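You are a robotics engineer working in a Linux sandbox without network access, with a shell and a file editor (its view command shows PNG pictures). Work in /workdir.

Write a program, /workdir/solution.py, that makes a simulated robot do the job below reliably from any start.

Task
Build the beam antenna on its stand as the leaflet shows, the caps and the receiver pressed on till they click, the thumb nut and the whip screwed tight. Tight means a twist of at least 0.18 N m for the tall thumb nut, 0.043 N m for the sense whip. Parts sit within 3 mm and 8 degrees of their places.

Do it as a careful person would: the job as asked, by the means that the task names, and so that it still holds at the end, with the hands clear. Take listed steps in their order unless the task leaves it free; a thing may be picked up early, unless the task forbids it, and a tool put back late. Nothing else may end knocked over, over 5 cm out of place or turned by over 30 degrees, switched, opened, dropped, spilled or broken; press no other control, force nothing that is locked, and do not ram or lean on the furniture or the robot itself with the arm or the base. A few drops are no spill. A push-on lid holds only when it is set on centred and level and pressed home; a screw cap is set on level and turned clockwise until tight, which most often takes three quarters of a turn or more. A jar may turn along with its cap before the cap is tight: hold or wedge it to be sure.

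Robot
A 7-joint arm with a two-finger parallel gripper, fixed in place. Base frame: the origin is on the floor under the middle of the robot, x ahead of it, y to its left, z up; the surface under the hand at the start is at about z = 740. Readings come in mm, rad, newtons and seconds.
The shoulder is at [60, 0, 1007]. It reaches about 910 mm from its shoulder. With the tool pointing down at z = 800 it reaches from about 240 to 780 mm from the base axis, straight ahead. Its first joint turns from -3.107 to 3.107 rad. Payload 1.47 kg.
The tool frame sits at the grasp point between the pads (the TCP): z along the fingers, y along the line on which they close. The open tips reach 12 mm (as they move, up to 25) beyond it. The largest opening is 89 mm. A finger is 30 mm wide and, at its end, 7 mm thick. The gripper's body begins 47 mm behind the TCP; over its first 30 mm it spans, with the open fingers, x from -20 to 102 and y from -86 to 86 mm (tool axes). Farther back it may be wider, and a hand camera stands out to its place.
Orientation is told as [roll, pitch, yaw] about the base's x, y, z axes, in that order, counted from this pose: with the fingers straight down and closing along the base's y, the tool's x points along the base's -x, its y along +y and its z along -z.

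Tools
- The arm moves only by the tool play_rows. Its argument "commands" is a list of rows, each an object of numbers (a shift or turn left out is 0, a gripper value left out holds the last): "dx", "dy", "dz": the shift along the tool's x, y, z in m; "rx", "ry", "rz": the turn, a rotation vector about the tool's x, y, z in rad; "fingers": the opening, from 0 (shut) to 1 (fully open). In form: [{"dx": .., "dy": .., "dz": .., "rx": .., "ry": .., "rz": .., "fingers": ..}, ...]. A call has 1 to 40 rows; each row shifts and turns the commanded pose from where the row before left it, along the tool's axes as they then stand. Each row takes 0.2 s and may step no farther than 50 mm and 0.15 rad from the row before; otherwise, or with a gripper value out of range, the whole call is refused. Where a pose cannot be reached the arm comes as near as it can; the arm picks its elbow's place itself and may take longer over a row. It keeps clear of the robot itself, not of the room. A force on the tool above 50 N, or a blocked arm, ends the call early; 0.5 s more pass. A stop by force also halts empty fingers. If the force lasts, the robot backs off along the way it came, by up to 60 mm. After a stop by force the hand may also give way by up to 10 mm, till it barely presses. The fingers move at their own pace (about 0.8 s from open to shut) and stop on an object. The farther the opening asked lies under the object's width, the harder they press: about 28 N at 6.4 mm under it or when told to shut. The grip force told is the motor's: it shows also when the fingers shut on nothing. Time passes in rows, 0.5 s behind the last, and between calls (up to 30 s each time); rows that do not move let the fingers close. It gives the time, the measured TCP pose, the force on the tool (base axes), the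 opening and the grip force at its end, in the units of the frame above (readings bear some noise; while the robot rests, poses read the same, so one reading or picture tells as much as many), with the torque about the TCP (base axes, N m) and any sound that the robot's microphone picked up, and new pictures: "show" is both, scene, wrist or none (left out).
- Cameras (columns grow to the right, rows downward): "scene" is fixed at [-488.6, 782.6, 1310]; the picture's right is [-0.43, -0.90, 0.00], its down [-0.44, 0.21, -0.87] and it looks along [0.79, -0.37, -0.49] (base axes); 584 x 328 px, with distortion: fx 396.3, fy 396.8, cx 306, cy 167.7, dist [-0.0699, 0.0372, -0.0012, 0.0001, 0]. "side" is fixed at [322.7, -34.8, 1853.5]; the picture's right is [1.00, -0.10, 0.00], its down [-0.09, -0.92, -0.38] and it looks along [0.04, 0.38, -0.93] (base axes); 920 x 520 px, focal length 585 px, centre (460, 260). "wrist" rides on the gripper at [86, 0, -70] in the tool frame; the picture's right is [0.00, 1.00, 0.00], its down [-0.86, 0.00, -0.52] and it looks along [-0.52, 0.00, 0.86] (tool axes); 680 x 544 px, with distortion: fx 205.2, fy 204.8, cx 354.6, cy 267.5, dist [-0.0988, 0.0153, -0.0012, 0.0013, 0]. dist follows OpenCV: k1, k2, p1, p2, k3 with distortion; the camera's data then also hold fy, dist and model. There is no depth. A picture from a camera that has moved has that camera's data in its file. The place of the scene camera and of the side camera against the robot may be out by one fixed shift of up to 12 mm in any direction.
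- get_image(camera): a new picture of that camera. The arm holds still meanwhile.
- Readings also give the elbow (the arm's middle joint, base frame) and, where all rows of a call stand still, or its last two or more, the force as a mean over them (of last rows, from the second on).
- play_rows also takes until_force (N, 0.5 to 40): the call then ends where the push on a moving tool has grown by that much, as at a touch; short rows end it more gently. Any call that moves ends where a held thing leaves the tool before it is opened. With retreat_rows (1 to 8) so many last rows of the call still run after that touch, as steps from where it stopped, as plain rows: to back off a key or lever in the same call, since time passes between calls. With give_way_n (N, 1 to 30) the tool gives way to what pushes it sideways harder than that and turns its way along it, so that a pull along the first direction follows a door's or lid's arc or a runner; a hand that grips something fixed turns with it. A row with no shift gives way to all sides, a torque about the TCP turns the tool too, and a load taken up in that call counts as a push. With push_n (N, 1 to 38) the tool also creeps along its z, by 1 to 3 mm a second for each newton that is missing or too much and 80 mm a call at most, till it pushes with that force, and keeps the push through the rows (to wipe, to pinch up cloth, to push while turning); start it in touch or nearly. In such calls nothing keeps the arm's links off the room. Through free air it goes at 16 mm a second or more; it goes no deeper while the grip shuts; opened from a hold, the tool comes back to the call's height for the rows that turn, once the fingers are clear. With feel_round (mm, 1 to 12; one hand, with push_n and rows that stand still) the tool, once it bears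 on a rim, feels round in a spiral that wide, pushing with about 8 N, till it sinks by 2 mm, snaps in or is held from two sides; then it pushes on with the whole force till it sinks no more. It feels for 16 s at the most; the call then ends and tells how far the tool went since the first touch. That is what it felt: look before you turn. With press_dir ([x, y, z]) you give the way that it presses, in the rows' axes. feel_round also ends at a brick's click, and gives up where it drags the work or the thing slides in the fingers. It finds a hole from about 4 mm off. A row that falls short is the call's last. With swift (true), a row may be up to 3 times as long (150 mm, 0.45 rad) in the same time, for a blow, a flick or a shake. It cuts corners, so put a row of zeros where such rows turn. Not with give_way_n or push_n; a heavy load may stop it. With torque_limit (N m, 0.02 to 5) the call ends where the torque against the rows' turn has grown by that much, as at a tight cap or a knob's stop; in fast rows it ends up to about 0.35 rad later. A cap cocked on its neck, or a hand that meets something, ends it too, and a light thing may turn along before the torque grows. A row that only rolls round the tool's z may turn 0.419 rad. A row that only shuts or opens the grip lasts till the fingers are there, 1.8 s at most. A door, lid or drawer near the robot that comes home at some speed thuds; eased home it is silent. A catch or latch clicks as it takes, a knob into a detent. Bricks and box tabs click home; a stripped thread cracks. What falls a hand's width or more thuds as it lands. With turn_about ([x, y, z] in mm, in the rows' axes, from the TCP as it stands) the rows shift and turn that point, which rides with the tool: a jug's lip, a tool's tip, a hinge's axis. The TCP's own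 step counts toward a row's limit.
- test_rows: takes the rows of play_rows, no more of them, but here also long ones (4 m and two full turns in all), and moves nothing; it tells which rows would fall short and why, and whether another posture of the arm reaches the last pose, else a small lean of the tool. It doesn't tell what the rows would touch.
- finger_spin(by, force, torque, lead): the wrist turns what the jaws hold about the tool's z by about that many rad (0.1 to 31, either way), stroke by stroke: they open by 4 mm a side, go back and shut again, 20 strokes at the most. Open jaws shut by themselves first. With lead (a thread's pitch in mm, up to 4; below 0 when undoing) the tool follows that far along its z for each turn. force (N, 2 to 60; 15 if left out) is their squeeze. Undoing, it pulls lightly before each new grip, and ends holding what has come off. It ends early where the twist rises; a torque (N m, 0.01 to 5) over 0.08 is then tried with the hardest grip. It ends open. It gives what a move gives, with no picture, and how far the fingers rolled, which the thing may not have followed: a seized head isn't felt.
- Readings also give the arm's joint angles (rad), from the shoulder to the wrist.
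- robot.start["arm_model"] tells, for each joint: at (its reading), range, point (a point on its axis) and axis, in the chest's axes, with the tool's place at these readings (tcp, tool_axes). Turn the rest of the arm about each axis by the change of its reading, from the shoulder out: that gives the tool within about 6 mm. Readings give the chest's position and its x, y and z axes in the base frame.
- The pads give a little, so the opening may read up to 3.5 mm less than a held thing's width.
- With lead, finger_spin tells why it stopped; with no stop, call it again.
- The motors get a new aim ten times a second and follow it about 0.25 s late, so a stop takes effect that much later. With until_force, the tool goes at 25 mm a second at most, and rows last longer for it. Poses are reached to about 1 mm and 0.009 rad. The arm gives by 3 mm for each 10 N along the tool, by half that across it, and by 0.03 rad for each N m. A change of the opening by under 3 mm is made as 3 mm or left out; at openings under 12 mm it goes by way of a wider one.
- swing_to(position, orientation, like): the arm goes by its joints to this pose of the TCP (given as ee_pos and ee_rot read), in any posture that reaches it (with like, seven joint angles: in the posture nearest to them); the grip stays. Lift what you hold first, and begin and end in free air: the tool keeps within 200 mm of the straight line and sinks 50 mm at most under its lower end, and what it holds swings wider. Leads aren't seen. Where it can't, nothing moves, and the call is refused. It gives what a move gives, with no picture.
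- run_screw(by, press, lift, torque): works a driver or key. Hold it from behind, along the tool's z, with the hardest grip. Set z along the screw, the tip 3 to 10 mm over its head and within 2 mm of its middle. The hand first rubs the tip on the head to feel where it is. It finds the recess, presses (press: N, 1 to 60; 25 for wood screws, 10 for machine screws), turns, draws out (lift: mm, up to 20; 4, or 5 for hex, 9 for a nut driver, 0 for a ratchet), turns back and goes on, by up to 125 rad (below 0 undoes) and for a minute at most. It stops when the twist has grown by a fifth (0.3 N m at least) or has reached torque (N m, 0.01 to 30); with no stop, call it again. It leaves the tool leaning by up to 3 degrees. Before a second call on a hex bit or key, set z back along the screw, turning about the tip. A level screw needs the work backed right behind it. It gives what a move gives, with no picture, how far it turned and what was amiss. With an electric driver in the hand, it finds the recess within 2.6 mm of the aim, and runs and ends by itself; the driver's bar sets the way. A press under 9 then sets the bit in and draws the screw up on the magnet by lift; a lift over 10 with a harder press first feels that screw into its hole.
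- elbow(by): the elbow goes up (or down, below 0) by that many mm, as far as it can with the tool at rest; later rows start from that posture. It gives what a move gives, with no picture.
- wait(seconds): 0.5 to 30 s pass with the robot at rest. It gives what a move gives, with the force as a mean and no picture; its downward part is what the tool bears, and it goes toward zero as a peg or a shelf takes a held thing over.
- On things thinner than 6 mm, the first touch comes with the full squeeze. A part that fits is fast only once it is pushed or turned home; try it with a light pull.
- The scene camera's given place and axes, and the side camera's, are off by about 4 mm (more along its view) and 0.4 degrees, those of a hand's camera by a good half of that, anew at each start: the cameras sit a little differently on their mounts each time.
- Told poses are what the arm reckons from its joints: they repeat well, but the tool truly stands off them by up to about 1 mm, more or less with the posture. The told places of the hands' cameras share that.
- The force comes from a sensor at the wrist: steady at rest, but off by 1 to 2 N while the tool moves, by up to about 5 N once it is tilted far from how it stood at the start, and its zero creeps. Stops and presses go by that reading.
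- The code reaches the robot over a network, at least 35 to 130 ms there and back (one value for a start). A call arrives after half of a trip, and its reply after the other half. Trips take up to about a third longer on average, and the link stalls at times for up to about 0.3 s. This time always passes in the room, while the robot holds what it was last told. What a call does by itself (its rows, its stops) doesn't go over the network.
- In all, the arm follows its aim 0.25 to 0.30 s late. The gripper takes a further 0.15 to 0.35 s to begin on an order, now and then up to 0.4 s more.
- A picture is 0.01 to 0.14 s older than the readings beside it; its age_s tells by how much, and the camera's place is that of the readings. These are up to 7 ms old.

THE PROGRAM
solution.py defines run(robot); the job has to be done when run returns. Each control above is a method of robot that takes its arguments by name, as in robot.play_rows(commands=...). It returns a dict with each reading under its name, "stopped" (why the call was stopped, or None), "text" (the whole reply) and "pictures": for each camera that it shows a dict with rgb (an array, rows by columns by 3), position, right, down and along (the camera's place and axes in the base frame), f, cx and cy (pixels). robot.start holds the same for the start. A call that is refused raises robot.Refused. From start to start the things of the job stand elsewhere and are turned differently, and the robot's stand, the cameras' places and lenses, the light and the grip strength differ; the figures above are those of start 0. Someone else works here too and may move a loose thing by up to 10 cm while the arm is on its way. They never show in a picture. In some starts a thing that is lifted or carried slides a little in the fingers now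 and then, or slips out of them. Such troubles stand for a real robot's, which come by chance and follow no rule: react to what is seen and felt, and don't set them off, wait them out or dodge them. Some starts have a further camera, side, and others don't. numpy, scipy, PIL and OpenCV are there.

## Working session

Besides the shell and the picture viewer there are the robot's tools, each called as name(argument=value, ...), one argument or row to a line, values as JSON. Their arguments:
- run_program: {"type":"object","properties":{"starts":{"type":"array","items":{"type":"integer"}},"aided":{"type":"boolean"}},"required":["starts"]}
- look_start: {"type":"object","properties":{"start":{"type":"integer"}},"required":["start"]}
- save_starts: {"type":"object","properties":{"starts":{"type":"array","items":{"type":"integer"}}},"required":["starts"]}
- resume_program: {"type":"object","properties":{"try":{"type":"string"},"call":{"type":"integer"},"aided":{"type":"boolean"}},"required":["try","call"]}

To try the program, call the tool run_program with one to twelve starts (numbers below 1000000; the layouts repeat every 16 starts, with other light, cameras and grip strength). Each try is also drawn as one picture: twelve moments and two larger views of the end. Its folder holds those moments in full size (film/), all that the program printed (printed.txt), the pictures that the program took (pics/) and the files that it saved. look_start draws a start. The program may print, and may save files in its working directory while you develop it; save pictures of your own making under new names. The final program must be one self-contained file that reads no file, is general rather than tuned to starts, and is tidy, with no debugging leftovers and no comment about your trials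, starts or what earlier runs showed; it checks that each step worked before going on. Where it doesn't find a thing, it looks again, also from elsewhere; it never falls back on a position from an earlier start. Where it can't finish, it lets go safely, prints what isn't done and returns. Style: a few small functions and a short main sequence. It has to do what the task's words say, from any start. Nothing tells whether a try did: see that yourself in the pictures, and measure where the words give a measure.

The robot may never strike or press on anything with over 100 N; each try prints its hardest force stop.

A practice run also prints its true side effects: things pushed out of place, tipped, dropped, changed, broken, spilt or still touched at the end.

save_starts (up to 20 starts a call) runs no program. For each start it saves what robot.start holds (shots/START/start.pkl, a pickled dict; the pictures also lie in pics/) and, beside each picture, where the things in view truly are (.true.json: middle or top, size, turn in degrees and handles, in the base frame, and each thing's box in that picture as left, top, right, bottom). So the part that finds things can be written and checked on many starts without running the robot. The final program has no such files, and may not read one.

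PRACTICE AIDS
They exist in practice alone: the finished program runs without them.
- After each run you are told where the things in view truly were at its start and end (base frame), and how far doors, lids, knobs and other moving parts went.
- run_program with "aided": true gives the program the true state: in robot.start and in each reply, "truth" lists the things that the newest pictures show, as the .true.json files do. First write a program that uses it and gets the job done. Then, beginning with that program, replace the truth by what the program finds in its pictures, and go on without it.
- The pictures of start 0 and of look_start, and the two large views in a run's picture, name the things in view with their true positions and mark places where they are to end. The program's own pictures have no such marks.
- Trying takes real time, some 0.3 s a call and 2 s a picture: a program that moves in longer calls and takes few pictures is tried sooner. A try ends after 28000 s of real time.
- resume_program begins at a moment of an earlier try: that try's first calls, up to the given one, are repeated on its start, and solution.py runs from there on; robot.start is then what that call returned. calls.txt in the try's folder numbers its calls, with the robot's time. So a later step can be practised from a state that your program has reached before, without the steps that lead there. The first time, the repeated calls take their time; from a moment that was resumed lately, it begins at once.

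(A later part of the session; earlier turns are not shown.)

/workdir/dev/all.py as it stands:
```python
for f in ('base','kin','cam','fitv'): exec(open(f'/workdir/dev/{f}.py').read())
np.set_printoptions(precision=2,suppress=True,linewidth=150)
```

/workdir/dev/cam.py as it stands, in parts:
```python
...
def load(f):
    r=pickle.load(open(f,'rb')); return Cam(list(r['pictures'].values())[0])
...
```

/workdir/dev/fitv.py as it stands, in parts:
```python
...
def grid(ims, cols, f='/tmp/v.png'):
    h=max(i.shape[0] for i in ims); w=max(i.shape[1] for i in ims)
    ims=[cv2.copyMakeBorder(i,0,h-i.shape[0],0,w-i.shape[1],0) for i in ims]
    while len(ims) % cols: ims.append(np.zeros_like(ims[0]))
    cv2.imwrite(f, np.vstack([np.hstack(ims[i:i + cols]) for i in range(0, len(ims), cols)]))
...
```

```bash
cd /workdir/dev; cat fitv.py ba.py
```

```text
from scipy.spatial import ConvexHull
class Solid:
    def __init__(s, V, colour):
        s.V = np.asarray(V, float); s.colour = np.ones(3) * colour
        h = ConvexHull(s.V); eq = h.equations
        s.planes = np.unique(eq.round(5), axis=0)
        E = [(*np.delete(h.simplices[f], k), f, g) for f in range(len(eq)) for k, g in enumerate(h.neighbors[f])
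             if f < g and eq[f, :3] @ eq[g, :3] < 0.9999]
        s.E = np.array(E); s.a, s.b = s.V[s.E[:, 0]], s.V[s.E[:, 1]]
        s.n1, s.n2 = eq[s.E[:, 2], :3], eq[s.E[:, 3], :3]
        s.sharp = (s.n1 * s.n2).sum(1) < 0.85
def boxV(x0, x1, y0, y1, z0, z1): return np.array([(x, y, z) for x in (x0, x1) for y in (y0, y1) for z in (z0, z1)],float)
def latheV(prof, x=0, y=0, n=20):
    t = np.arange(n) * 2 * np.pi / n
    return np.vstack([np.c_[x + r * np.cos(t), y + r * np.sin(t), np.full(n, z)] for r, z in prof])
def pose(p, R=np.eye(3)):
    T = np.eye(4); T[:3, :3] = R; T[:3, 3] = p; return T
def app(T, P): return np.asarray(P,float) @ T[:3, :3].T + T[:3, 3]
def cast(scene, o, D):
    """depth and expected colour along rays"""
    depth = np.where(D[:, 2] < -1e-3, (740 - o[2]) / np.minimum(D[:, 2], -1e-3), 1e4) + 3; col = np.ones((len(D), 3))
    for solids, T in scene:
        lo = T[:3, :3].T @ (o - T[:3, 3]); lD = D @ T[:3, :3]
        for s in solids:
            den = lD @ s.planes[:, :3].T; t = -(s.planes[:, :3] @ lo + s.planes[:, 3]) / np.where(den == 0, 1e-9, den)
            tin = np.where(den < 0, t, -1e9); k = tin.argmax(1); tin = tin.max(1)
            hit = (tin < np.where(den >= 0, t, 1e9).min(1)) & (tin > 0) & (tin < depth)
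            depth[hit] = tin[hit]
            col[hit] = s.colour * (0.5 + 0.5 * np.clip(s.planes[k[hit], :3] @ T[2, :3], -0.3, 1))[:, None]
    return depth, col
def edge_samples(solids, T, cam, scene, gap=2.5):
    lo = T[:3, :3].T @ (cam.p - T[:3, 3]); ids = []; P = []; D = []
    for i, s in enumerate(solids):
        f1, f2 = ((lo - s.a) * s.n1).sum(1) > 0, ((lo - s.a) * s.n2).sum(1) > 0
        for e in np.nonzero((f1 != f2) | (f1 & f2 & s.sharp))[0]:
            d = s.b[e] - s.a[e]; L = np.linalg.norm(d)
            n = int(np.clip(L * 205 / np.linalg.norm(lo - (s.a[e] + s.b[e]) / 2) / gap + 0.5, 1, 40))
            for t in (np.arange(n) + 0.5) / n: ids.append((i, s.E[e, 0], s.E[e, 1], t)); P.append(s.a[e] + t * d); D.append(d / L)
    ids, P, D = np.array(ids), np.array(P), np.array(D)
    W = app(T, P); c=(W - cam.p) @ cam.R.T
    ok = (c[:,2] > 10) & (np.hypot(c[:,0],c[:,1])<1.9*c[:,2])
    uv = cam.px(W); ok &= (uv[:, 0] > 8) & (uv[:, 0] < 672) & (uv[:, 1] > 8) & (uv[:, 1] < 410)
    ids, P, D, W, uv = ids[ok], P[ok], D[ok], W[ok], uv[ok]
    if not len(P): return ids,P,uv,uv,W
    tg = cam.px(W + 0.1 * D @ T[:3, :3].T) - uv; nrm = tg[:, ::-1] * [1, -1] / (np.linalg.norm(tg, axis=1)[:, None] + 1e-9)
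    dist = np.linalg.norm(W - cam.p, axis=1)
    dep, _ = cast(scene, cam.p, (W - cam.p) / dist[:, None])
    step = cast(scene, cam.p, cam.ray(uv + 1.0 * nrm))[1] - cast(scene, cam.p, cam.ray(uv - 1.0 * nrm))[1]
    ok = (dep > dist - 0.5) & (np.linalg.norm(step, axis=1) > 0.15)
    return ids[ok], P[ok], uv[ok], nrm[ok], step[ok]
def measure(cam, uv, nrm, step, reach):
    if not hasattr(cam, 'im'):
        im = cam.rgb.astype(np.float32); cam.im = im / 125
    s = np.arange(-reach - 1.5, reach + 1.6, 0.5)
    prof = 0
    for w in (-0.8, 0, 0.8):
        q = (uv[:, None] + s[:, None] * nrm[:, None] + w * nrm[:, None, ::-1] * [1, -1]).astype(np.float32)
        prof = prof + cv2.remap(cam.im, q[..., 0], q[..., 1], cv2.INTER_CUBIC) / 3
    size = np.linalg.norm(step, axis=1)
    prof = (prof * (step / size[:, None])[:, None]).sum(2)
    g = prof[:, 4:] - prof[:, :-4]; s = s[2:-2]
    k = (g * (1 - 0.4 * (s / (reach + 0.5)) ** 2))[:, 1:-1].argmax(1) + 1; i = np.arange(len(k))
    a, b, c = g[i, k - 1], g[i, k], g[i, k + 1]
    off = s[k] + 0.25 * np.clip((a - c) / np.minimum(a - 2 * b + c, -1e-6), -2, 2)
    return off, np.clip(b / 0.3, 0, 1) * (b > 0.12 * size)
def overlay(cam, items, scene, sc=3, box=None, reach=2):
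    im = cv2.resize(cam.rgb[:, :, ::-1].copy(), None, fx=sc, fy=sc, interpolation=cv2.INTER_CUBIC); U=[]
    for solids, T in items:
        ids, P, uv, nrm, step = edge_samples(solids, T, cam, scene); U.append(uv)
        for u in uv: cv2.circle(im, tuple(((u + 0.5) * sc - 0.5).round().astype(int)), 1, (0, 255, 255), -1)
    if box is None:
        c=np.vstack(U); c=np.clip((c.min(0)+c.max(0))/2,[70,70],[610,470]).astype(int); box=(c[0]-70,c[1]-70,c[0]+70,c[1]+70)
    return im[box[1] * sc:box[3] * sc, box[0] * sc:box[2] * sc]
def grid(ims, cols, f='/tmp/v.png'):
    h=max(i.shape[0] for i in ims); w=max(i.shape[1] for i in ims)
    ims=[cv2.copyMakeBorder(i,0,h-i.shape[0],0,w-i.shape[1],0) for i in ims]
    while len(ims) % cols: ims.append(np.zeros_like(ims[0]))
    cv2.imwrite(f, np.vstack([np.hstack(ims[i:i + cols]) for i in range(0, len(ims), cols)]))
def ortho(cam, o, ex, ey, xr, yr, sc=6, tick=10):
    X,Y=np.meshgrid(np.arange(xr[0],xr[1],1/sc),np.arange(yr[1],yr[0],-1/sc))
    uv=cam.px(np.array(o)+X[...,None]*np.array(ex)+Y[...,None]*np.array(ey)).astype(np.float32)
    im=cv2.remap(cam.rgb[:,:,::-1].copy(),uv[...,0],uv[...,1],cv2.INTER_CUBIC)
    im=(255*(im/255.)**0.6).astype(np.uint8)
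    for x in range(int(np.ceil(xr[0]/tick))*tick,int(xr[1]),tick):
        im[::4,int((x-xr[0])*sc)]=(0,255,255); cv2.putText(im,str(x),(int((x-xr[0])*sc)+2,10),0,0.35,(0,0,255),1)
    for y in range(int(np.ceil((yr[0]+.5)/tick))*tick,int(yr[1]),tick):
        im[int((yr[1]-y)*sc),::4]=(0,255,255); cv2.putText(im,str(y),(0,int((yr[1]-y)*sc)-2),0,0.35,(0,0,255),1)
    return im
exec(open('/workdir/dev/all.py').read())
import copy, json, scipy.sparse as sp
DK=0.33
def m_boom(d):
    w,h=d['bw'],d['bh']
    S=[(boxV(d['x0']+d['ce'],d['x1']-d['ce'],-w,w,0,h),1.5),(boxV(d['x0'],d['x0']+d['ce'],-w,w,0,h),DK),(boxV(d['x1']-d['ce'],d['x1'],-w,w,0,h),DK),
       (latheV([(d['hr'],h-1),(d['hr'],h+.02)]),DK),(boxV(d['sx']-d['sl'],d['sx']+d['sl'],-d['sw'],d['sw'],h,d['sh']),0.45),
       (boxV(d['sx2']-d['ol'],d['sx2']+d['ol'],-d['ow'],d['ow'],h,d['sh']+.02),0.05)]
    for i in range(6):
        x=d[f'p{i}']
        S+=[(boxV(x-d['pl'],x+d['pl'],-d['pw'],d['pw'],h,d['ph']),DK),(latheV([(d['nr'],d['ph']),(d['nr'],d['nh']-1.2),(d['nr']-1,d['nh'])],x),DK)]
    return S
def m_el(d,L,col):
    a,b,h=d['ea'],d['eb'],d['eh']; P=np.array([[1,0,0],[0,0,-1],[0,1,0.]])
    rod=lambda y0,y1,r: latheV([(r,y0),(r,y1)])@P+[0,0,d['ez']]
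    return [(boxV(-a,a,-b,b,0,h),col),(boxV(-d['esl'],d['esl'],-d['esw'],d['esw'],1,h+.02),np.array(col)*0.2),(rod(-L/2+5,L/2-5,d['er']),col)]
def m_cap(d): return [(latheV([(d['cr'],0),(d['cr'],d['ch']-d['cc']),(d['ct'],d['ch'])]),1.6)]
def m_stand(d):
    L,wo,wi=d['tl'],d['two'],d['twi']
    S=[(latheV([(d['br'],0),(d['br'],d['bz']-2),(d['br']-2,d['bz'])],n=48),0.55),(boxV(-L,L,-wo,wo,d['z0'],d['z1']),DK),
       (latheV([(d['sr'],d['z1']),(d['sr'],d['z3'])]),DK),(latheV([(d['sr'],d['z3']),(d['sr'],d['z4']-1.5),(d['sr']-1,d['z4'])]),2.0),
       (latheV([(d['kr'],d['bz']),(d['mr'],d['kz'])]),1.4),(latheV([(d['mr'],d['bz']),(d['mr'],d['z0'])]),0.7)]
    for s in (1,-1): S.append((np.array([(x,s*y,z) for x in (-L,L) for y,z in ((wi,d['z1']),(wo,d['z1']),(wo,d['z2']),(wi+2.5,d['z2']),(wi,d['z2']-2.5))]),DK))
    return S
def m_nut(d): return [(latheV([(d['ur'],0),(d['ur'],d['uz'])]),DK),(latheV([(d['uR'],d['uz']),(d['uR'],d['uh'])]),DK)]
def m_whip(d): return [(latheV([(d['w0'],0),(d['w1'],d['wz']),(d['w2'],d['wz2'])]),DK),(latheV([(d['w2'],d['wz2']),(d['w3'],d['wh']-3),(d['w4'],d['wh'])]),DK)]
def m_rec(d):
    a,b,h,c=d['ra'],d['rb'],d['rh'],d['rc']
    V=np.array([(sx*x,sy*y,z) for sx in (1,-1) for sy in (1,-1) for x,y in ((a,b-c),(a-c,b)) for z in (0,h)])
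    return [(V,(0.4,1.05,1.02)),(boxV(d['b0'],d['b1'],-d['bt'],d['bt'],-d['bd'],0),DK),(boxV(d['b2'],d['b3'],-d['bt'],d['bt'],-d['bd'],0),DK),
            (latheV([(d['qr'],h),(d['qr'],d['qh']-1.3),(d['qr']-1,d['qh'])],d['qx'],d['qy']),1.8),(latheV([(d['xr'],h),(d['xr'],d['xh'])],d['qx'],d['qy']),(1.3,1.1,0.5))]
def m_jig(d):
    return [(boxV(-d['ja'],d['ja'],-d['jb'],d['jb'],0,d['jh']),0.6)]
D0=dict(bw=8,bh=16,x0=-234,x1=198,ce=3,hr=3.4,sx=-204,sx2=-204,sl=20,sw=8,sh=25,ol=14,ow=2.2,p0=-146,p1=-96,p2=-46,p3=44,p4=106,p5=176,pl=5,pw=3,ph=29,nr=2.5,nh=38,
 ea=11,eb=11,eh=14,ez=7,esl=5.4,esw=3.4,er=3.5,cr=8,ch=15,cc=1.5,ct=6.5,
 tl=30,two=13,twi=8.3,br=66,bz=11,z0=42,z1=48,z2=59,z3=63,z4=78,sr=3,kr=14,mr=10,kz=18,
 ur=7.5,uz=24,uR=12.5,uh=35,w0=7.5,w1=6.8,wz=23,wz2=26,w2=5.5,w3=4.8,w4=3,wh=58,
 ra=22,rb=16,rh=27,rc=1.2,b0=-14,b1=-7,b2=-4,b3=14,bt=2,bd=7,qr=3,qh=35,qx=-10,qy=0,xr=5,xh=29,ja=60,jb=30,jh=4)
COL=dict(blue=(176,(0.45,0.72,1.4)),red=(164,(1.5,0.45,0.42)),orange=(154,(1.7,0.9,0.45)),yellow=(148,(1.65,1.4,0.4)),green=(142,(0.42,0.98,0.45)),purple=(136,(0.88,0.48,1.2)))
Rz=lambda deg: rot([0,0,np.radians(deg)]); Ry=lambda deg: rot([0,np.radians(deg),0]); Rx=lambda deg: rot([np.radians(deg),0,0])
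def remount(c,m):
    c2=copy.copy(c); c2.p=c.p+c.R.T@m[:3]; c2.R=rot(m[3:]/100)@c.R; return c2
def nudge(T,v): return pose(T[:3,3]+v[:3],rot(v[3:]/100)@T[:3,:3])
def ba(cams,objs,d,m,free,reach,vs=0.3,V=None,extra=[]):
    # objs: name-> [builder, T, sigma(6)]
    V=np.zeros((len(cams),6)) if V is None else V
    names=list(objs); built={n:[Solid(*s) for s in objs[n][0](d)] for n in names}
    scene=[(built[n],objs[n][1]) for n in names]
    no=6+6*len(names); N=no+len(free)+6*len(cams)
    base={n:objs[n][0](d) for n in names}
    dV={}
    for n in names:
        for k in free:
            b=objs[n][0]({**d,k:d[k]+0.01}); dd=[(x[0]-y[0])/0.01 for x,y in zip(b,base[n])]
            if any(np.abs(x).max()>0 for x in dd): dV[n,k]=dd
    H=np.zeros((N,N)); g=np.zeros(N); res={n:[] for n in names}
    for ci,c0 in enumerate(cams):
        c=remount(c0,m+V[ci])
        for oi,n in enumerate(names):
            T=objs[n][1]
            if np.linalg.norm(T[:3,3]-c.p)>(500 if n=='boom' else 330): continue
            ids,P,uv,nrm,step=edge_samples(built[n],T,c,scene+extra)
            if len(P):
                ok=(uv[:,1]<300)&(np.linalg.norm(app(T,P)-c.p,axis=1)<330); ids,P,uv,nrm,step=ids[ok],P[ok],uv[ok],nrm[ok],step[ok]
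            if len(P)<5: continue
            off,w=measure(c,uv,nrm,step,reach); c0.im=c.im
            w=w/(1+(off/(0.25*reach))**2); res[n]+=list(off[w>0.05])
            J=np.zeros((len(P),N)); W=app(T,P); f=lambda uv2:((uv2-uv)*nrm).sum(1)/0.01
            for k in range(6):
                e=np.eye(6)[k]*0.01
                J[:,k]=J[:,no+len(free)+6*ci+k]=f(remount(c0,m+V[ci]+e).px(W)); J[:,6+6*oi+k]=f(c.px(app(nudge(T,e),P)))
            for ki,k in enumerate(free):
                if (n,k) in dV:
                    dP=np.array([dV[n,k][int(i)][int(a)]*(1-t)+dV[n,k][int(i)][int(b)]*t for i,a,b,t in ids])
                    J[:,no+ki]=f(c.px(app(T,P+0.01*dP)))
            w=w/0.6**2; H+=J.T@(J*w[:,None]); g+=J.T@(w*off)
    pr=np.r_[np.ones(6)/3**2,np.concatenate([1/np.array(objs[n][2],float)**2 for n in names]),np.ones(len(free))/0.7**2,np.tile(1/np.array([vs,vs,vs,vs/3,vs/3,vs/3])**2,len(cams))]
    g[no+len(free):]-=pr[no+len(free):]*V.ravel()
    x=np.linalg.solve(H+np.diag(pr),g)
    m+=x[:6]; V+=x[no+len(free):].reshape(-1,6)
    for oi,n in enumerate(names): objs[n][1]=nudge(objs[n][1],x[6+6*oi:12+6*oi])
    for ki,k in enumerate(free): d[k]+=x[no+ki]
    print('m',m,'V',V.std(0),'res',np.median(np.abs(np.concatenate(list(res.values())))).round(2))
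    return V
```

```bash
cd /workdir/dev; cat e17.py; echo ------; cat e16.py; echo -----; cat e15.py; echo ----; cat all.py; python3 -c "
import pickle,numpy as np
b=pickle.load(open('ba2.pkl','rb'))
print(type(b),len(b))
for x in b:
    if isinstance(x,dict) and 'bw' in x: print({k:round(float(v),1) for k,v in x.items()})
"
```

```text
def run(robot):
    a = Arm(robot); sync(a); p0=a.p.copy()
    for i in range(5):
        rep=a.take(robot.finger_spin(by=9.0,force=20,torque=0.075,lead=1.0)); brief('spin',rep); truth(a,'whip')
        sync(a); a.move(np.r_[p0[:2],a.p[2]],tool(-EZ,a.R[:,0]))
        if 'twist' in rep['text']: break
    truth(a,'boom')
    rep=a.take(robot.finger_spin(by=3.0,force=20,torque=0.075,lead=1.0)); brief('spin',rep); truth(a,'whip')
    sync(a); a.move(a.p+[0,0,60]); truth(a,'boom'); a.shot('end')
------
def go(a,p,R):
    q,W=postures(np.array(p,float),R); ok=(q>LO).all(1)&(q<HI).all(1); print(q[ok].round(2)); return a.swing(p,R,q[ok][W[ok][:,2].argmax()])
def run(robot):
    a = Arm(robot); sync(a)
    a.move(a.p+[0,0,150]); grip(a,30)
    ax=np.array([-0.93,0.36,-0.08]); ax/=np.linalg.norm(ax); o=np.array([329.4,352.3,749.75]); c=o+42*ax
    R=tilted(159,52); corner=R@[-15.4,0,tipz(10)]; g=np.r_[c[:2],741.2]-corner; print(g)
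    go(a,g+[0,0,150],R); a.move(g+[0,0,15],R); truth(a,'whip')
    brief('touch',a.move(g-[0,0,6],R,step=3,until_force=3)); a.move(a.p+[0,0,1.5],R); brief('grip',grip(a,0)); truth(a,'whip'); a.shot('g')
    P=a.mp.copy(); rel_o=R.T@(o-P); print(rel_o)
    brief('lift',a.move(a.p+[0,0,90],R,step=20)); truth(a,'whip')
    Q=rot(np.cross(ax,EZ)/np.linalg.norm(np.cross(ax,EZ))*np.arccos(ax[2])); R2=Q@R
    spot=np.array([360,340,740.]); g2=spot-R2@rel_o
    go(a,g2+[0,0,70],R2); truth(a,'whip'); a.move(g2+[0,0,8],R2); a.shot('h')
    brief('set',a.move(g2-[0,0,4],R2,step=3,until_force=3)); print(g2); truth(a,'whip')
    grip(a,30); a.move(a.p+[0,0,90],R2); t=truth(a,'whip')
    R=tool(-EZ,u(20)); g=np.r_[t['centre'][:2],740+34+25]
    go(a,g+[0,0,80],R); a.move(g,R); brief('grip',grip(a,0)); truth(a,'whip')
    brief('lift',a.move(g+[0,0,140],R,step=20))
    g=ST-213*u(-90)+[0,0,108+34+25]; a.move(g+[0,0,35],R); a.move(g+[0,0,12],R); truth(a,'whip'); a.shot('w')
    brief('down',a.move(g-[0,0,6],R,step=3,until_force=2.5)); truth(a,'whip'); a.shot('w2')
-----
def run(robot):
    a = Arm(robot); k = Kin(robot.start); sync(a)
    grip(a,62); a.move(a.p-60*a.R[:,2]); a.move(a.p+[0,0,100]); truth(a,'receiver')
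    R=level(-10,12); p=np.array([400,200,950.]); a.swing(p,R,high(p,R))
    for o,al in ((72,12),(72,25),(30,25)):
        R=level(-10,al); grip(a,o); a.move([400,200,840],R); brief('touch %d %d'%(o,al),a.move([400,200,760],R,step=5,until_force=4)); a.move([400,200,840],R)
    R=level(-10,12); grip(a,72)
    g=ST-(204-13)*u(-90)+[0,0,77]-(tipz(56)+1)*R[:,2]
    a.swing(g-50*R[:,2],R,high(g,R)); a.shot('pre'); brief('in',a.move(g,R,step=5,until_force=3)); a.shot('in'); a.shot('in_sc','scene'); print(g,a.rep['joint angles'])
    brief('squeeze',grip(a,0)); truth(a,'receiver'); truth(a,'boom'); a.shot('sq')
    grip(a,72); a.move(g-50*R[:,2],R); truth(a,'receiver'); truth(a,'boom')
----
for f in ('base','kin','cam','fitv'): exec(open(f'/workdir/dev/{f}.py').read())
np.set_printoptions(precision=2,suppress=True,linewidth=150)
<class 'tuple'> 4
{'bw': 8.1, 'bh': 16.4, 'x0': -231.5, 'x1': 199.4, 'ce': 3.4, 'hr': 3.3, 'sx': -204.1, 'sx2': -203.0, 'sl': 18.0, 'sw': 8.0, 'sh': 25.9, 'ol': 13.6, 'ow': 2.0, 'p0': -150.0, 'p1': -97.0, 'p2': -44.0, 'p3': 43.9, 'p4': 110.0, 'p5': 176.0, 'pl': 4.9, 'pw': 3.4, 'ph': 29.6, 'nr': 2.3, 'nh': 38.2, 'ea': 11.0, 'eb': 13.1, 'eh': 14.2, 'ez': 4.3, 'esl': 5.2, 'esw': 3.7, 'er': 5.2, 'cr': 7.8, 'ch': 14.5, 'cc': 1.5, 'ct': 8.1, 'tl': 28.0, 'two': 13.5, 'twi': 8.4, 'br': 70.0, 'bz': 15.2, 'z0': 44.3, 'z1': 50.1, 'z2': 61.1, 'z3': 61.1, 'z4': 74.9, 'sr': 3.1, 'kr': 15.8, 'mr': 10.9, 'kz': 22.3, 'ur': 7.1, 'uz': 24.2, 'uR': 12.8, 'uh': 35.0, 'w0': 7.3, 'w1': 7.1, 'wz': 23.6, 'wz2': 30.5, 'w2': 5.2, 'w3': 4.9, 'w4': 2.9, 'wh': 57.9, 'ra': 20.9, 'rb': 14.6, 'rh': 27.8, 'rc': 0.1, 'b0': -13.0, 'b1': -6.6, 'b2': -3.1, 'b3': 12.7, 'bt': 1.7, 'bd': 6.0, 'qr': 2.4, 'qh': 36.5, 'qx': -8.9, 'qy': 0.1, 'xr': 4.9, 'xh': 32.3, 'ja': 60.0, 'jb': 30.0, 'jh': 4.0}
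```

View /workdir/start0/pics/000_scene.png

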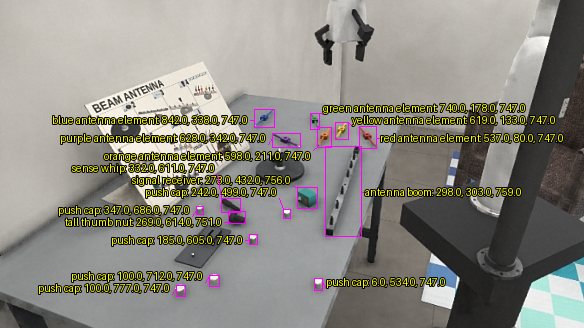

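View /workdir/start0/pics/000_wrist.png

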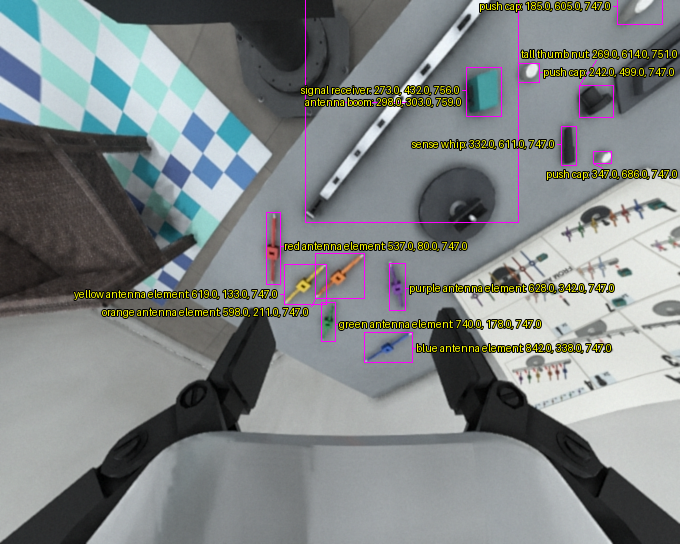

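```bash
cd /workdir; cat > /tmp/s.py <<'E'
exec(open('/workdir/dev/all.py').read())
import sys
for s in map(int,sys.argv[1:]):
    d=pickle.load(open(f'data/survey{s}.pkl','rb'))
    ims=[r['pictures']['wrist']['rgb'][:430,:,::-1].copy() for r in d]
    grid(ims,3,f'/tmp/v{s}.png')
print(d[0].keys(), d[1].keys(), d[1]['pictures']['wrist'].keys())
print(d[0]['text'][:1500])
E
python3 /tmp/s.py 0 5 8; cat shots/0/pics/000_scene.true.json | head -c 1500
```

```text
dict_keys(['stopped', 'text', 'time_s', 'ee_pos', 'ee_rot', 'force', 'torque', 'opening', 'finger_force', 'joint angles', 'elbow', 'chest position', 'chest axes', 'pictures', 'arm_model']) dict_keys(['stopped', 'text', 'time_s', 'ee_pos', 'ee_rot', 'force', 'torque', 'opening', 'finger_force', 'joint angles', 'elbow', 'chest position', 'chest axes', 'pictures']) dict_keys(['position', 'right', 'down', 'along', 'f', 'cx', 'cy', 'fy', 'dist', 'model', 'age_s', 'rgb'])
time_s: 0.0
ee_pos: [391.8, -11.4, 1054.0]
ee_rot: [0.0, 0.0, -0.002]
force: [0.0, 0.0, 0.0]
torque: [0.0, 0.0, 0.0]
opening: 88.8
finger_force: 0.0
joint angles: [0.923, -0.709, -0.684, 2.239, -0.426, 1.496, -2.738]
elbow: [-10.2, -148.0, 1256.1]
chest position: [0.1, 0.0, 1007.0]
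chest axes: [[1.0, -0.0004, 0.0], [0.0004, 1.0, 0.0], [0.0, 0.0, 1.0]]
{"time_s": 0.0, "things": [{"name": "antenna boom", "centre": [298.0, 303.0, 759.0], "size": [432.0, 16.0, 38.0], "yaw": 140.0, "tilt": 0, "foot_top_z": [740.0, 778.0], "box": [325, 146, 361, 236]}, {"name": "blue antenna element", "centre": [842.0, 338.0, 747.0], "size": [22.0, 176.0, 14.0], "yaw": 47.0, "tilt": 0, "foot_top_z": [740.0, 754.0], "box": [254, 109, 274, 127]}, {"name": "red antenna element", "centre": [537.0, 80.0, 747.0], "size": [22.0, 164.0, 14.0], "yaw": 77.0, "tilt": 0, "foot_top_z": [740.0, 754.0], "box": [359, 126, 376, 148]}, {"name": "orange antenna element", "centre": [598.0, 211.0, 747.0], "size": [22.0, 154.0, 14.0], "yaw": 46.0, "tilt": 0, "foot_top_z": [740.0, 754.0], "box": [317, 127, 331, 147]}, {"name": "yellow antenna element", "centre": [619.0, 133.0, 747.0], "size": [22.0, 148.0, 14.0], "yaw": 45.0, "tilt": 0, "foot_top_z": [740.0, 754.0], "box": [335, 122, 348, 139]}, {"name": "green antenna element", "centre": [740.0, 178.0, 747.0], "size": [22.0, 142.0, 14.0], "yaw": -106.0, "tilt": 0, "foot_top_z": [740.0, 754.0], "box": [310, 113, 319, 129]}, {"name": "purple antenna element", "centre": [628.0, 342.0, 747.0], "size": [22.0, 136.0, 14.0], "yaw": -71.0, "tilt": 0, "foot_top_z": [740.0, 754.0], "box": [272, 133, 300, 147]}, {"name": "tall thumb nut", "centre": [269.0, 614.0, 751.0], "size": [25.0, 25.0, 35.0], "yaw": -128.0, "tilt": 78, "foot_top_z": [735.0, 767.0], "box": [228, 211, 245, 223]}, {"name": "push cap", "centre": [100.0, 777.0
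```

View /tmp/v0.png

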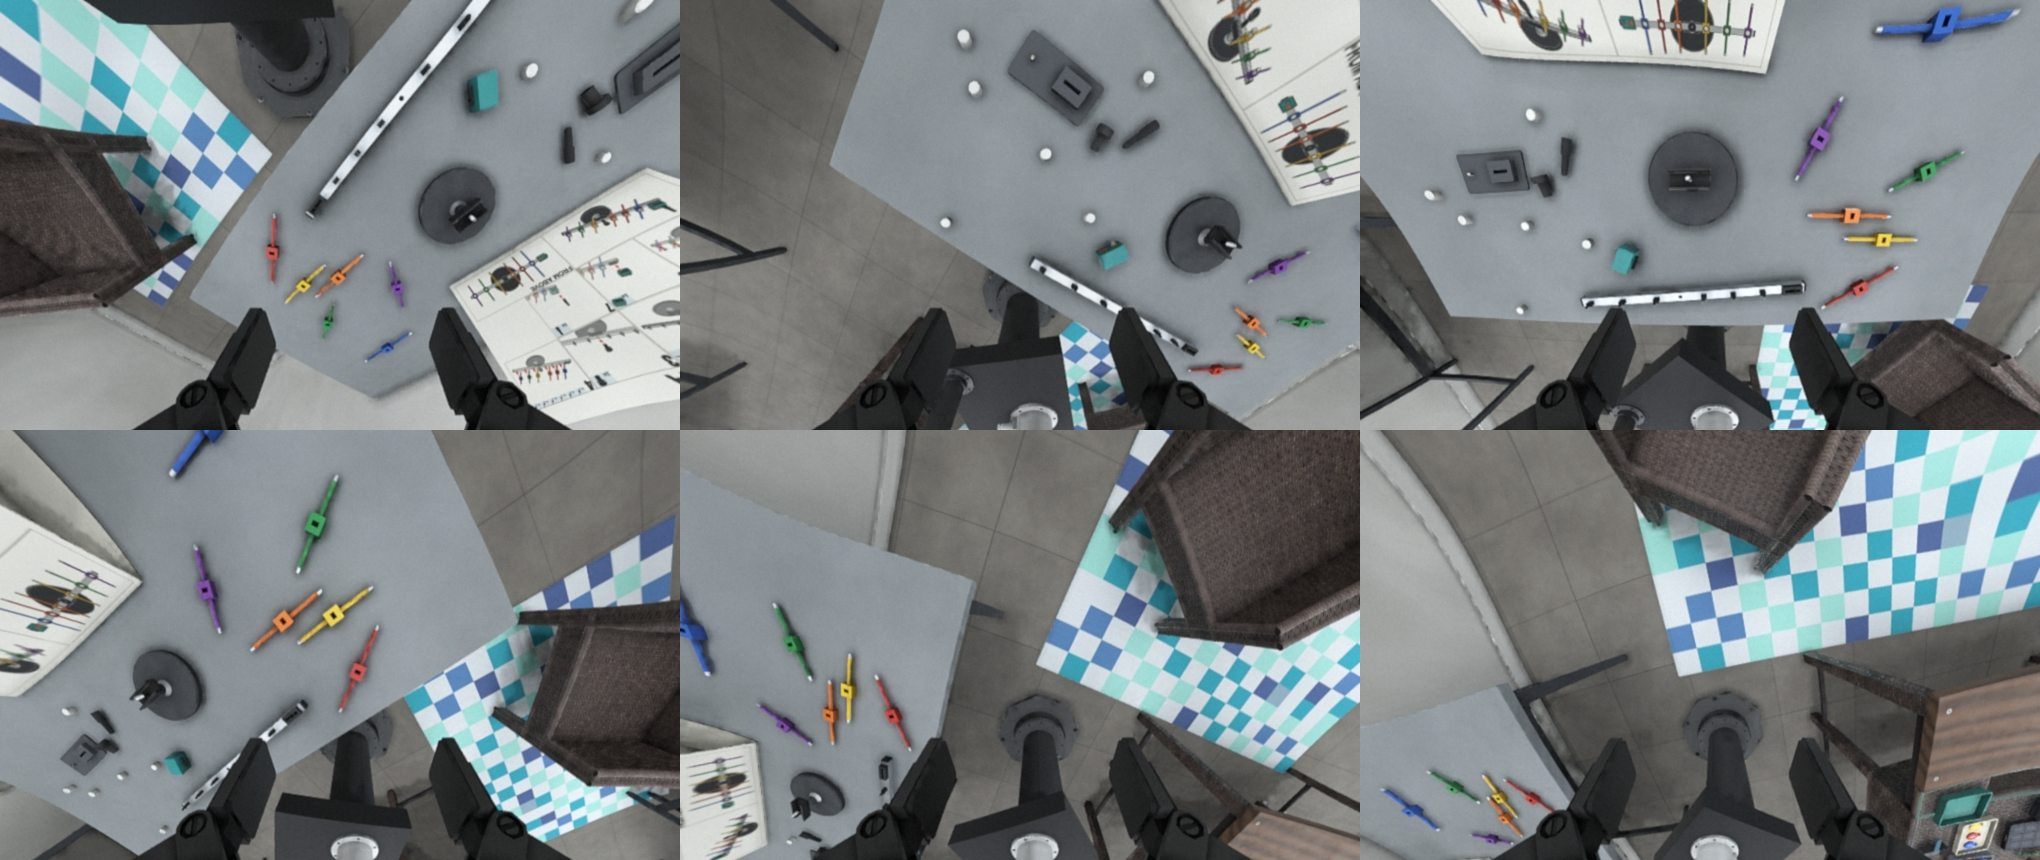

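View /tmp/v5.png

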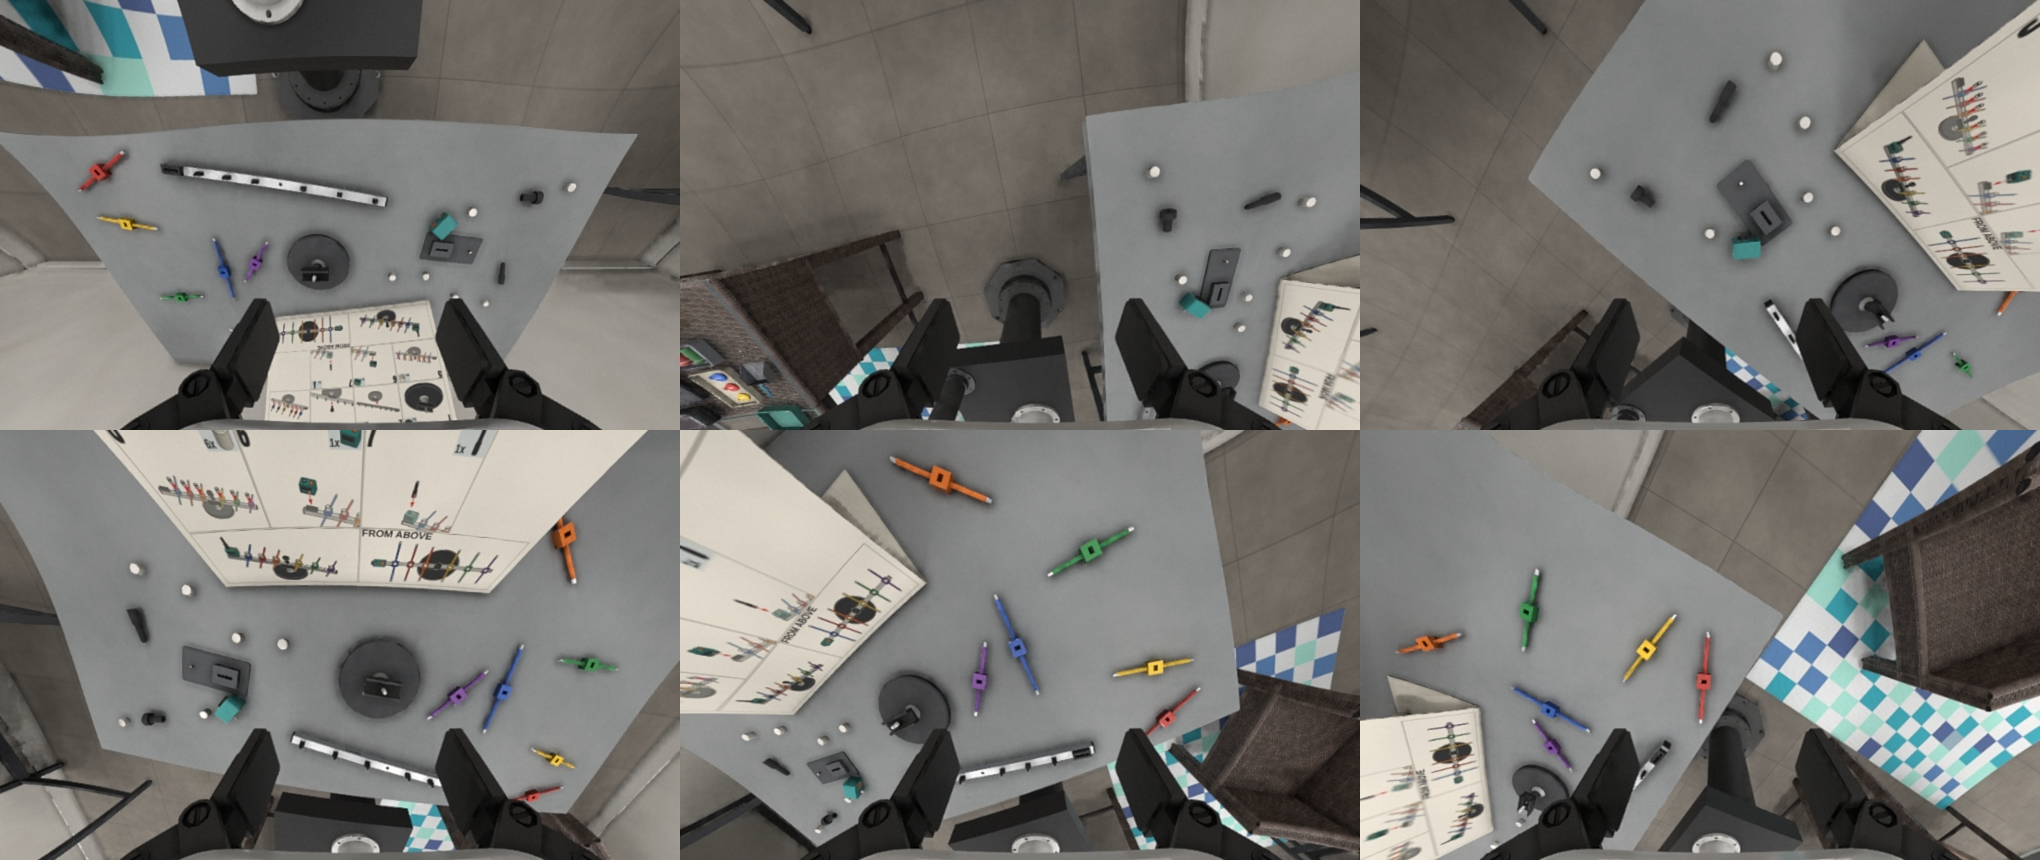

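```bash
cd /workdir/dev; for f in e8 e9 e11 e12 e13; do echo "--- $f"; cat $f.py; done; cd ..; for r in 025 017; do echo == $r; cut -c1-260 runs/${r}_start1/printed.txt | tail -22; done
```

```text
--- e8
def run(robot):
    a = Arm(robot); k = Kin(robot.start)
    R=tool(-EZ,u(20)); g=np.array([380.2,169.3,788])
    goto(a,k,g+[0,0,80],R); a.move(g+[0,0,20],R,fingers=0.48); a.move(g,R); brief('grip',grip(a,0)); truth(a,'nut')
    brief('lift',a.move(g+[0,0,110],R,step=20))
    g=ST+[0,0,66+48]; a.move(g+[0,0,45],R); a.move(g+[0,0,14],R); truth(a,'nut')
    brief('down',a.move(g,R,step=3,until_force=4)); truth(a,'nut'); sync(a)
    brief('feel',still(a,3,push_n=6,feel_round=4)); truth(a,'nut')
    for i in range(3):
        rep=a.take(robot.finger_spin(by=12.0,force=25,torque=0.25,lead=1.0)); brief('spin',rep); truth(a,'nut')
        if 'twist' in rep['text'] and i>=1: break
--- e9
def run(robot):
    a = Arm(robot); k = Kin(robot.start)
    R=tool(-EZ,a.R[:,0]); a.move(ST+[0,0,66+48],R); brief('centre',a.rep); print(a.rep['joint angles'])
    for i in range(2):
        rep=a.take(robot.finger_spin(by=12.0,force=25,torque=0.25,lead=1.0)); print(rep['text']); truth(a,'nut')
    sync(a); a.move(a.p+[0,0,60],tool(-EZ,a.R[:,0])); truth(a,'boom')
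    # element
    for name,x,near in (('orange',-44,[388,-24]),('green',110,[549,-103])):
        c,yaw={'orange':([387.7,-24.9],-1.1),'green':([548.3,-103],-63.4)}[name]
        R=tool(-EZ,u(yaw+90 if name=='green' else yaw-90)); g=np.r_[c,740+3+25]
        if name=='green': R=tool(-EZ,u(yaw-90+180)); g=np.r_[c,740+3+25]
        grip(a,40); goto(a,k,g+[0,0,130],R); a.move(g+[0,0,15],R); brief('down',a.move(g,R,step=5,until_force=5)); brief('grip',grip(a,0))
        brief('lift',a.move(g+[0,0,120],R,step=20)); truth(a,name)
        R=tool(-EZ,u(0)); g=ST+x*u(-90)+[0,0,66+28]+([0,0,0] if name=='orange' else [1.5,1.0,0])
        a.move(g+[0,0,54],R); a.move(g+[0,0,26],R); truth(a,name)
        brief('down',a.move(g-[0,0,3],R,step=3,until_force=5)); truth(a,name); sync(a)
        if a.mp[2]>g[2]+2: brief('feel',still(a,3,push_n=8,feel_round=4)); truth(a,name)
        sync(a); grip(a,36); a.move(a.p+[0,0,70],R); truth(a,name)
--- e11
def run(robot):
    a = Arm(robot); k = Kin(robot.start)
    R=tool(-EZ,u(-18+90)); g=np.r_[389.8,-250,740+3+25]
    grip(a,40); goto(a,k,g+[0,0,130],R); a.move(g+[0,0,15],R); a.move(g,R,step=5,until_force=5); brief('grip',grip(a,0))
    brief('lift',a.move(g+[0,0,120],R,step=20))
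    R=tool(-EZ,u(0)); g=ST+176*u(-90)+[0,0,66+28]
    a.move(g+[0,0,54],R); a.move(g+[0,0,26],R)
    brief('down',a.move(g-[0,0,3],R,step=3,until_force=3)); truth(a,'purple'); sync(a)
    grip(a,36); a.move(a.p+[0,0,70],R)
    R=tool(-EZ,u(30)); g=np.array([471,361,740+4+25])
    grip(a,36); goto(a,k,g+[0,0,130],R); a.move(g+[0,0,20],R)
    a.move(g,R,step=5,until_force=5); brief('grip',grip(a,0))
    brief('lift',a.move(g+[0,0,150],R,step=20))
    R=tool(-EZ,u(0)); g=ST+176*u(-90)+[0,0,80+29]
    a.move(g+[0,0,60],R); a.move(g+[0,0,14],R)
    brief('down',a.move(g-[0,0,3],R,step=3,until_force=3)); truth(a,'cap',g); sync(a)
    for i in range(14):
        a.move(a.p-[0,0,0.7],R); rep=a.rep; brief('press',rep)
        if 'snap' in rep['text']: break
    truth(a,'boom'); a.move(g,R); grip(a,30); a.move(a.p+[0,0,50],R); truth(a,'cap',g);truth(a,'boom')
--- e12
def run(robot):
    a = Arm(robot); k = Kin(robot.start)
    R=tool(-EZ,u(0)); g=ST+176*u(-90)+[0,0,80+29]; a.R=a.mR
    for i in range(16):
        a.move(a.p+[-0.25,0.4,-0.7]); rep=a.rep; brief('press',rep)
    truth(a,'boom'); a.move(g,R); grip(a,30); a.move(a.p+[0,0,50],R); truth(a,'cap',g);truth(a,'boom')
--- e13
def run(robot):
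    a = Arm(robot); k = Kin(robot.start)
    ez=u(-37.9); ex=u(52.1); Ro=np.c_[ex,np.cross(ez,ex),ez]; o=np.array([471,527.9,756.])
    R=tilted(-37.9,55); c=o+14*ez; g=c-R@[-6,0,tipz(44)-8]
    grip(a,62); goto(a,k,g+[0,0,150],R); a.move(g+[0,0,30],R); truth(a,'receiver')
    brief('down',a.move(g,R,step=5,until_force=4)); brief('grip',grip(a,0))
    rel_o=R.T@(o-a.mp); rel=R.T@Ro
    brief('lift',a.move(a.p+[0,0,100],R,step=20)); truth(a,'receiver')
    Rg=np.c_[u(-91.1),u(-1.1),EZ]; R2=Rg@rel.T; g2=np.array([342.9,90.6,740])-204*u(-91.1)+[0,0,26]-R2@rel_o
    goto(a,k,g2+[0,0,70],R2); a.move(g2+[0,0,12],R2); truth(a,'receiver')
    brief('set',a.move(g2-[0,0,4],R2,step=3,until_force=4)); print(g2); truth(a,'receiver')
    for i in range(26):
        f=np.array(a.rep['force'])
        d=np.array([np.clip(0.15*(f[0]+0.5),-.4,.4),np.clip(0.15*(f[1]+0.3),-.4,.4),-0.7])
        rep=a.move(a.p+d); print(rep['ee_pos'],rep['force'],'heard' in rep['text'])
        if 'heard' in rep['text'] or f[2]>32: break
    brief('end',rep);truth(a,'receiver')
== 025
spin 511.2 [522.3, 252.9, 907.0] [0.005, -0.004, -2.377] F [0.35, -0.65, -0.09] T [0.1, 0.06, 0.0] o 16.1 0.1 ['fingers rolled: 9.006', 'strokes: 5']
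   truth whip [([523.0, 253.0, 877.0], -180.0, 0)]
spin 542.3 [522.5, 253.3, 905.9] [0.0, -0.012, 1.183] F [-0.09, -0.73, -0.46] T [0.1, 0.04, 0.0] o 16.1 0.0 ['fingers rolled: 9.006', 'strokes: 4']
   truth whip [([522.0, 253.0, 875.0], 25.0, 0)]
spin 565.4 [522.3, 253.3, 905.4] [-0.002, -0.013, -1.719] F [0.18, -0.65, 0.01] T [0.11, 0.01, 0.0] o 16.1 0.1 ['fingers rolled: 0.541', 'strokes: 2', 'stopped: the twist at the wrist rose to the torque asked for']
   truth whip [([522.0, 253.0, 875.0], -21.0, 0)]
   truth boom [([523.0, 56.0, 809.0], -90.0, 0)]
spin 578.1 [522.1, 253.2, 905.3] [0.002, 0.0, -1.784] F [0.03, -0.87, -0.03] T [0.11, 0.02, -0.01] o 16.4 0.1 ['fingers rolled: 0.017', 'strokes: 2', 'stopped: the twist at the wrist rose to the torque asked for']
   truth whip [([522.0, 253.0, 875.0], -23.0, 0)]
   truth boom [([523.0, 56.0, 809.0], -90.0, 0)]
== 017
press 349.9 [522.8, -136.0, 850.3] [0.004, 0.002, -3.142] F [-0.6, 0.1, 2.4] T [0.03, -0.01, -0.01] o 16.1 28.0 []
press 350.8 [522.8, -136.0, 850.3] [0.004, 0.002, -3.142] F [-0.4, 0.1, 2.4] T [0.02, -0.03, 0.0] o 16.1 28.0 []
press 351.6 [522.5, -135.9, 850.3] [0.005, 0.005, -3.142] F [0.4, -0.6, 4.1] T [0.01, -0.02, -0.01] o 16.1 28.1 []
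press 352.5 [522.4, -135.8, 850.2] [0.005, 0.007, -3.141] F [-0.1, -0.3, 5.5] T [0.0, -0.01, -0.01] o 16.1 28.0 []
press 353.4 [522.4, -135.7, 850.2] [0.005, 0.007, -3.141] F [0.2, -0.6, 5.3] T [0.04, 0.04, -0.01] o 16.1 28.3 []
press 354.2 [522.6, -135.5, 850.2] [0.005, 0.007, 3.141] F [0.0, -1.6, 6.6] T [0.03, 0.03, -0.01] o 16.1 27.9 []
press 355.1 [522.6, -135.4, 850.0] [0.005, 0.009, 3.14] F [-0.7, -1.5, 8.4] T [-0.02, 0.05, -0.01] o 16.1 28.4 []
press 356.0 [522.6, -135.3, 850.1] [0.007, 0.009, 3.14] F [-0.6, -2.8, 8.5] T [-0.01, 0.0, -0.01] o 16.1 28.0 []
press 356.9 [522.5, -135.3, 850.0] [0.007, 0.012, 3.14] F [0.5, -2.7, 9.2] T [-0.01, -0.01, -0.01] o 16.1 27.0 []
press 357.7 [522.4, -135.8, 849.4] [0.007, 0.012, 3.14] F [0.5, -3.1, 9.8] T [-0.02, 0.0, 0.0] o 16.1 28.0 []
press 358.6 [522.3, -135.8, 849.2] [0.009, 0.012, 3.14] F [1.7, -4.2, 9.0] T [-0.02, -0.01, -0.01] o 16.1 28.0 ['heard: snap']
press 359.5 [522.3, -135.8, 849.1] [0.011, 0.012, 3.138] F [1.5, -5.3, 10.2] T [-0.05, -0.02, 0.01] o 16.1 28.2 []
press 360.3 [522.2, -136.0, 848.9] [0.011, 0.014, 3.138] F [1.0, -5.9, 11.7] T [0.03, -0.01, 0.0] o 16.1 27.7 []
press 361.2 [522.2, -135.8, 849.0] [0.011, 0.014, 3.138] F [1.1, -6.4, 12.1] T [-0.05, -0.02, 0.01] o 16.1 28.2 []
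press 362.1 [522.1, -136.0, 848.7] [0.01, 0.016, 3.137] F [0.9, -7.0, 12.7] T [-0.02, -0.02, 0.01] o 16.1 28.5 []
press 362.9 [522.0, -136.0, 848.7] [0.012, 0.016, 3.137] F [1.0, -7.8, 13.5] T [-0.05, -0.05, 0.0] o 16.1 27.5 []
   truth boom [([523.0, 56.0, 809.0], -90.0, 0)]
   truth cap [([523.0, -136.0, 828.0], -174.0, 0)]
   truth boom [([523.0, 56.0, 809.0], -90.0, 0)]
```

```bash
cd /workdir; ls shots/1 shots/1/pics; cat > /tmp/s.py <<'E'
exec(open('/workdir/dev/all.py').read())
st=pickle.load(open('shots/1/start.pkl','rb'))
a=cv2.resize(st['pictures']['scene']['rgb'][40:240,60:300,::-1],None,fx=4,fy=4,interpolation=cv2.INTER_CUBIC)
b=cv2.resize(st['pictures']['side']['rgb'][0:240,170:530,::-1],None,fx=3,fy=3,interpolation=cv2.INTER_CUBIC)
grid([a,b],2)
E
python3 /tmp/s.py
```

```text
shots/1:
pics
start.pkl

shots/1/pics:
000_scene.json
000_scene.png
000_scene.true.json
000_side.json
000_side.png
000_side.true.json
000_wrist.json
000_wrist.png
000_wrist.true.json
```

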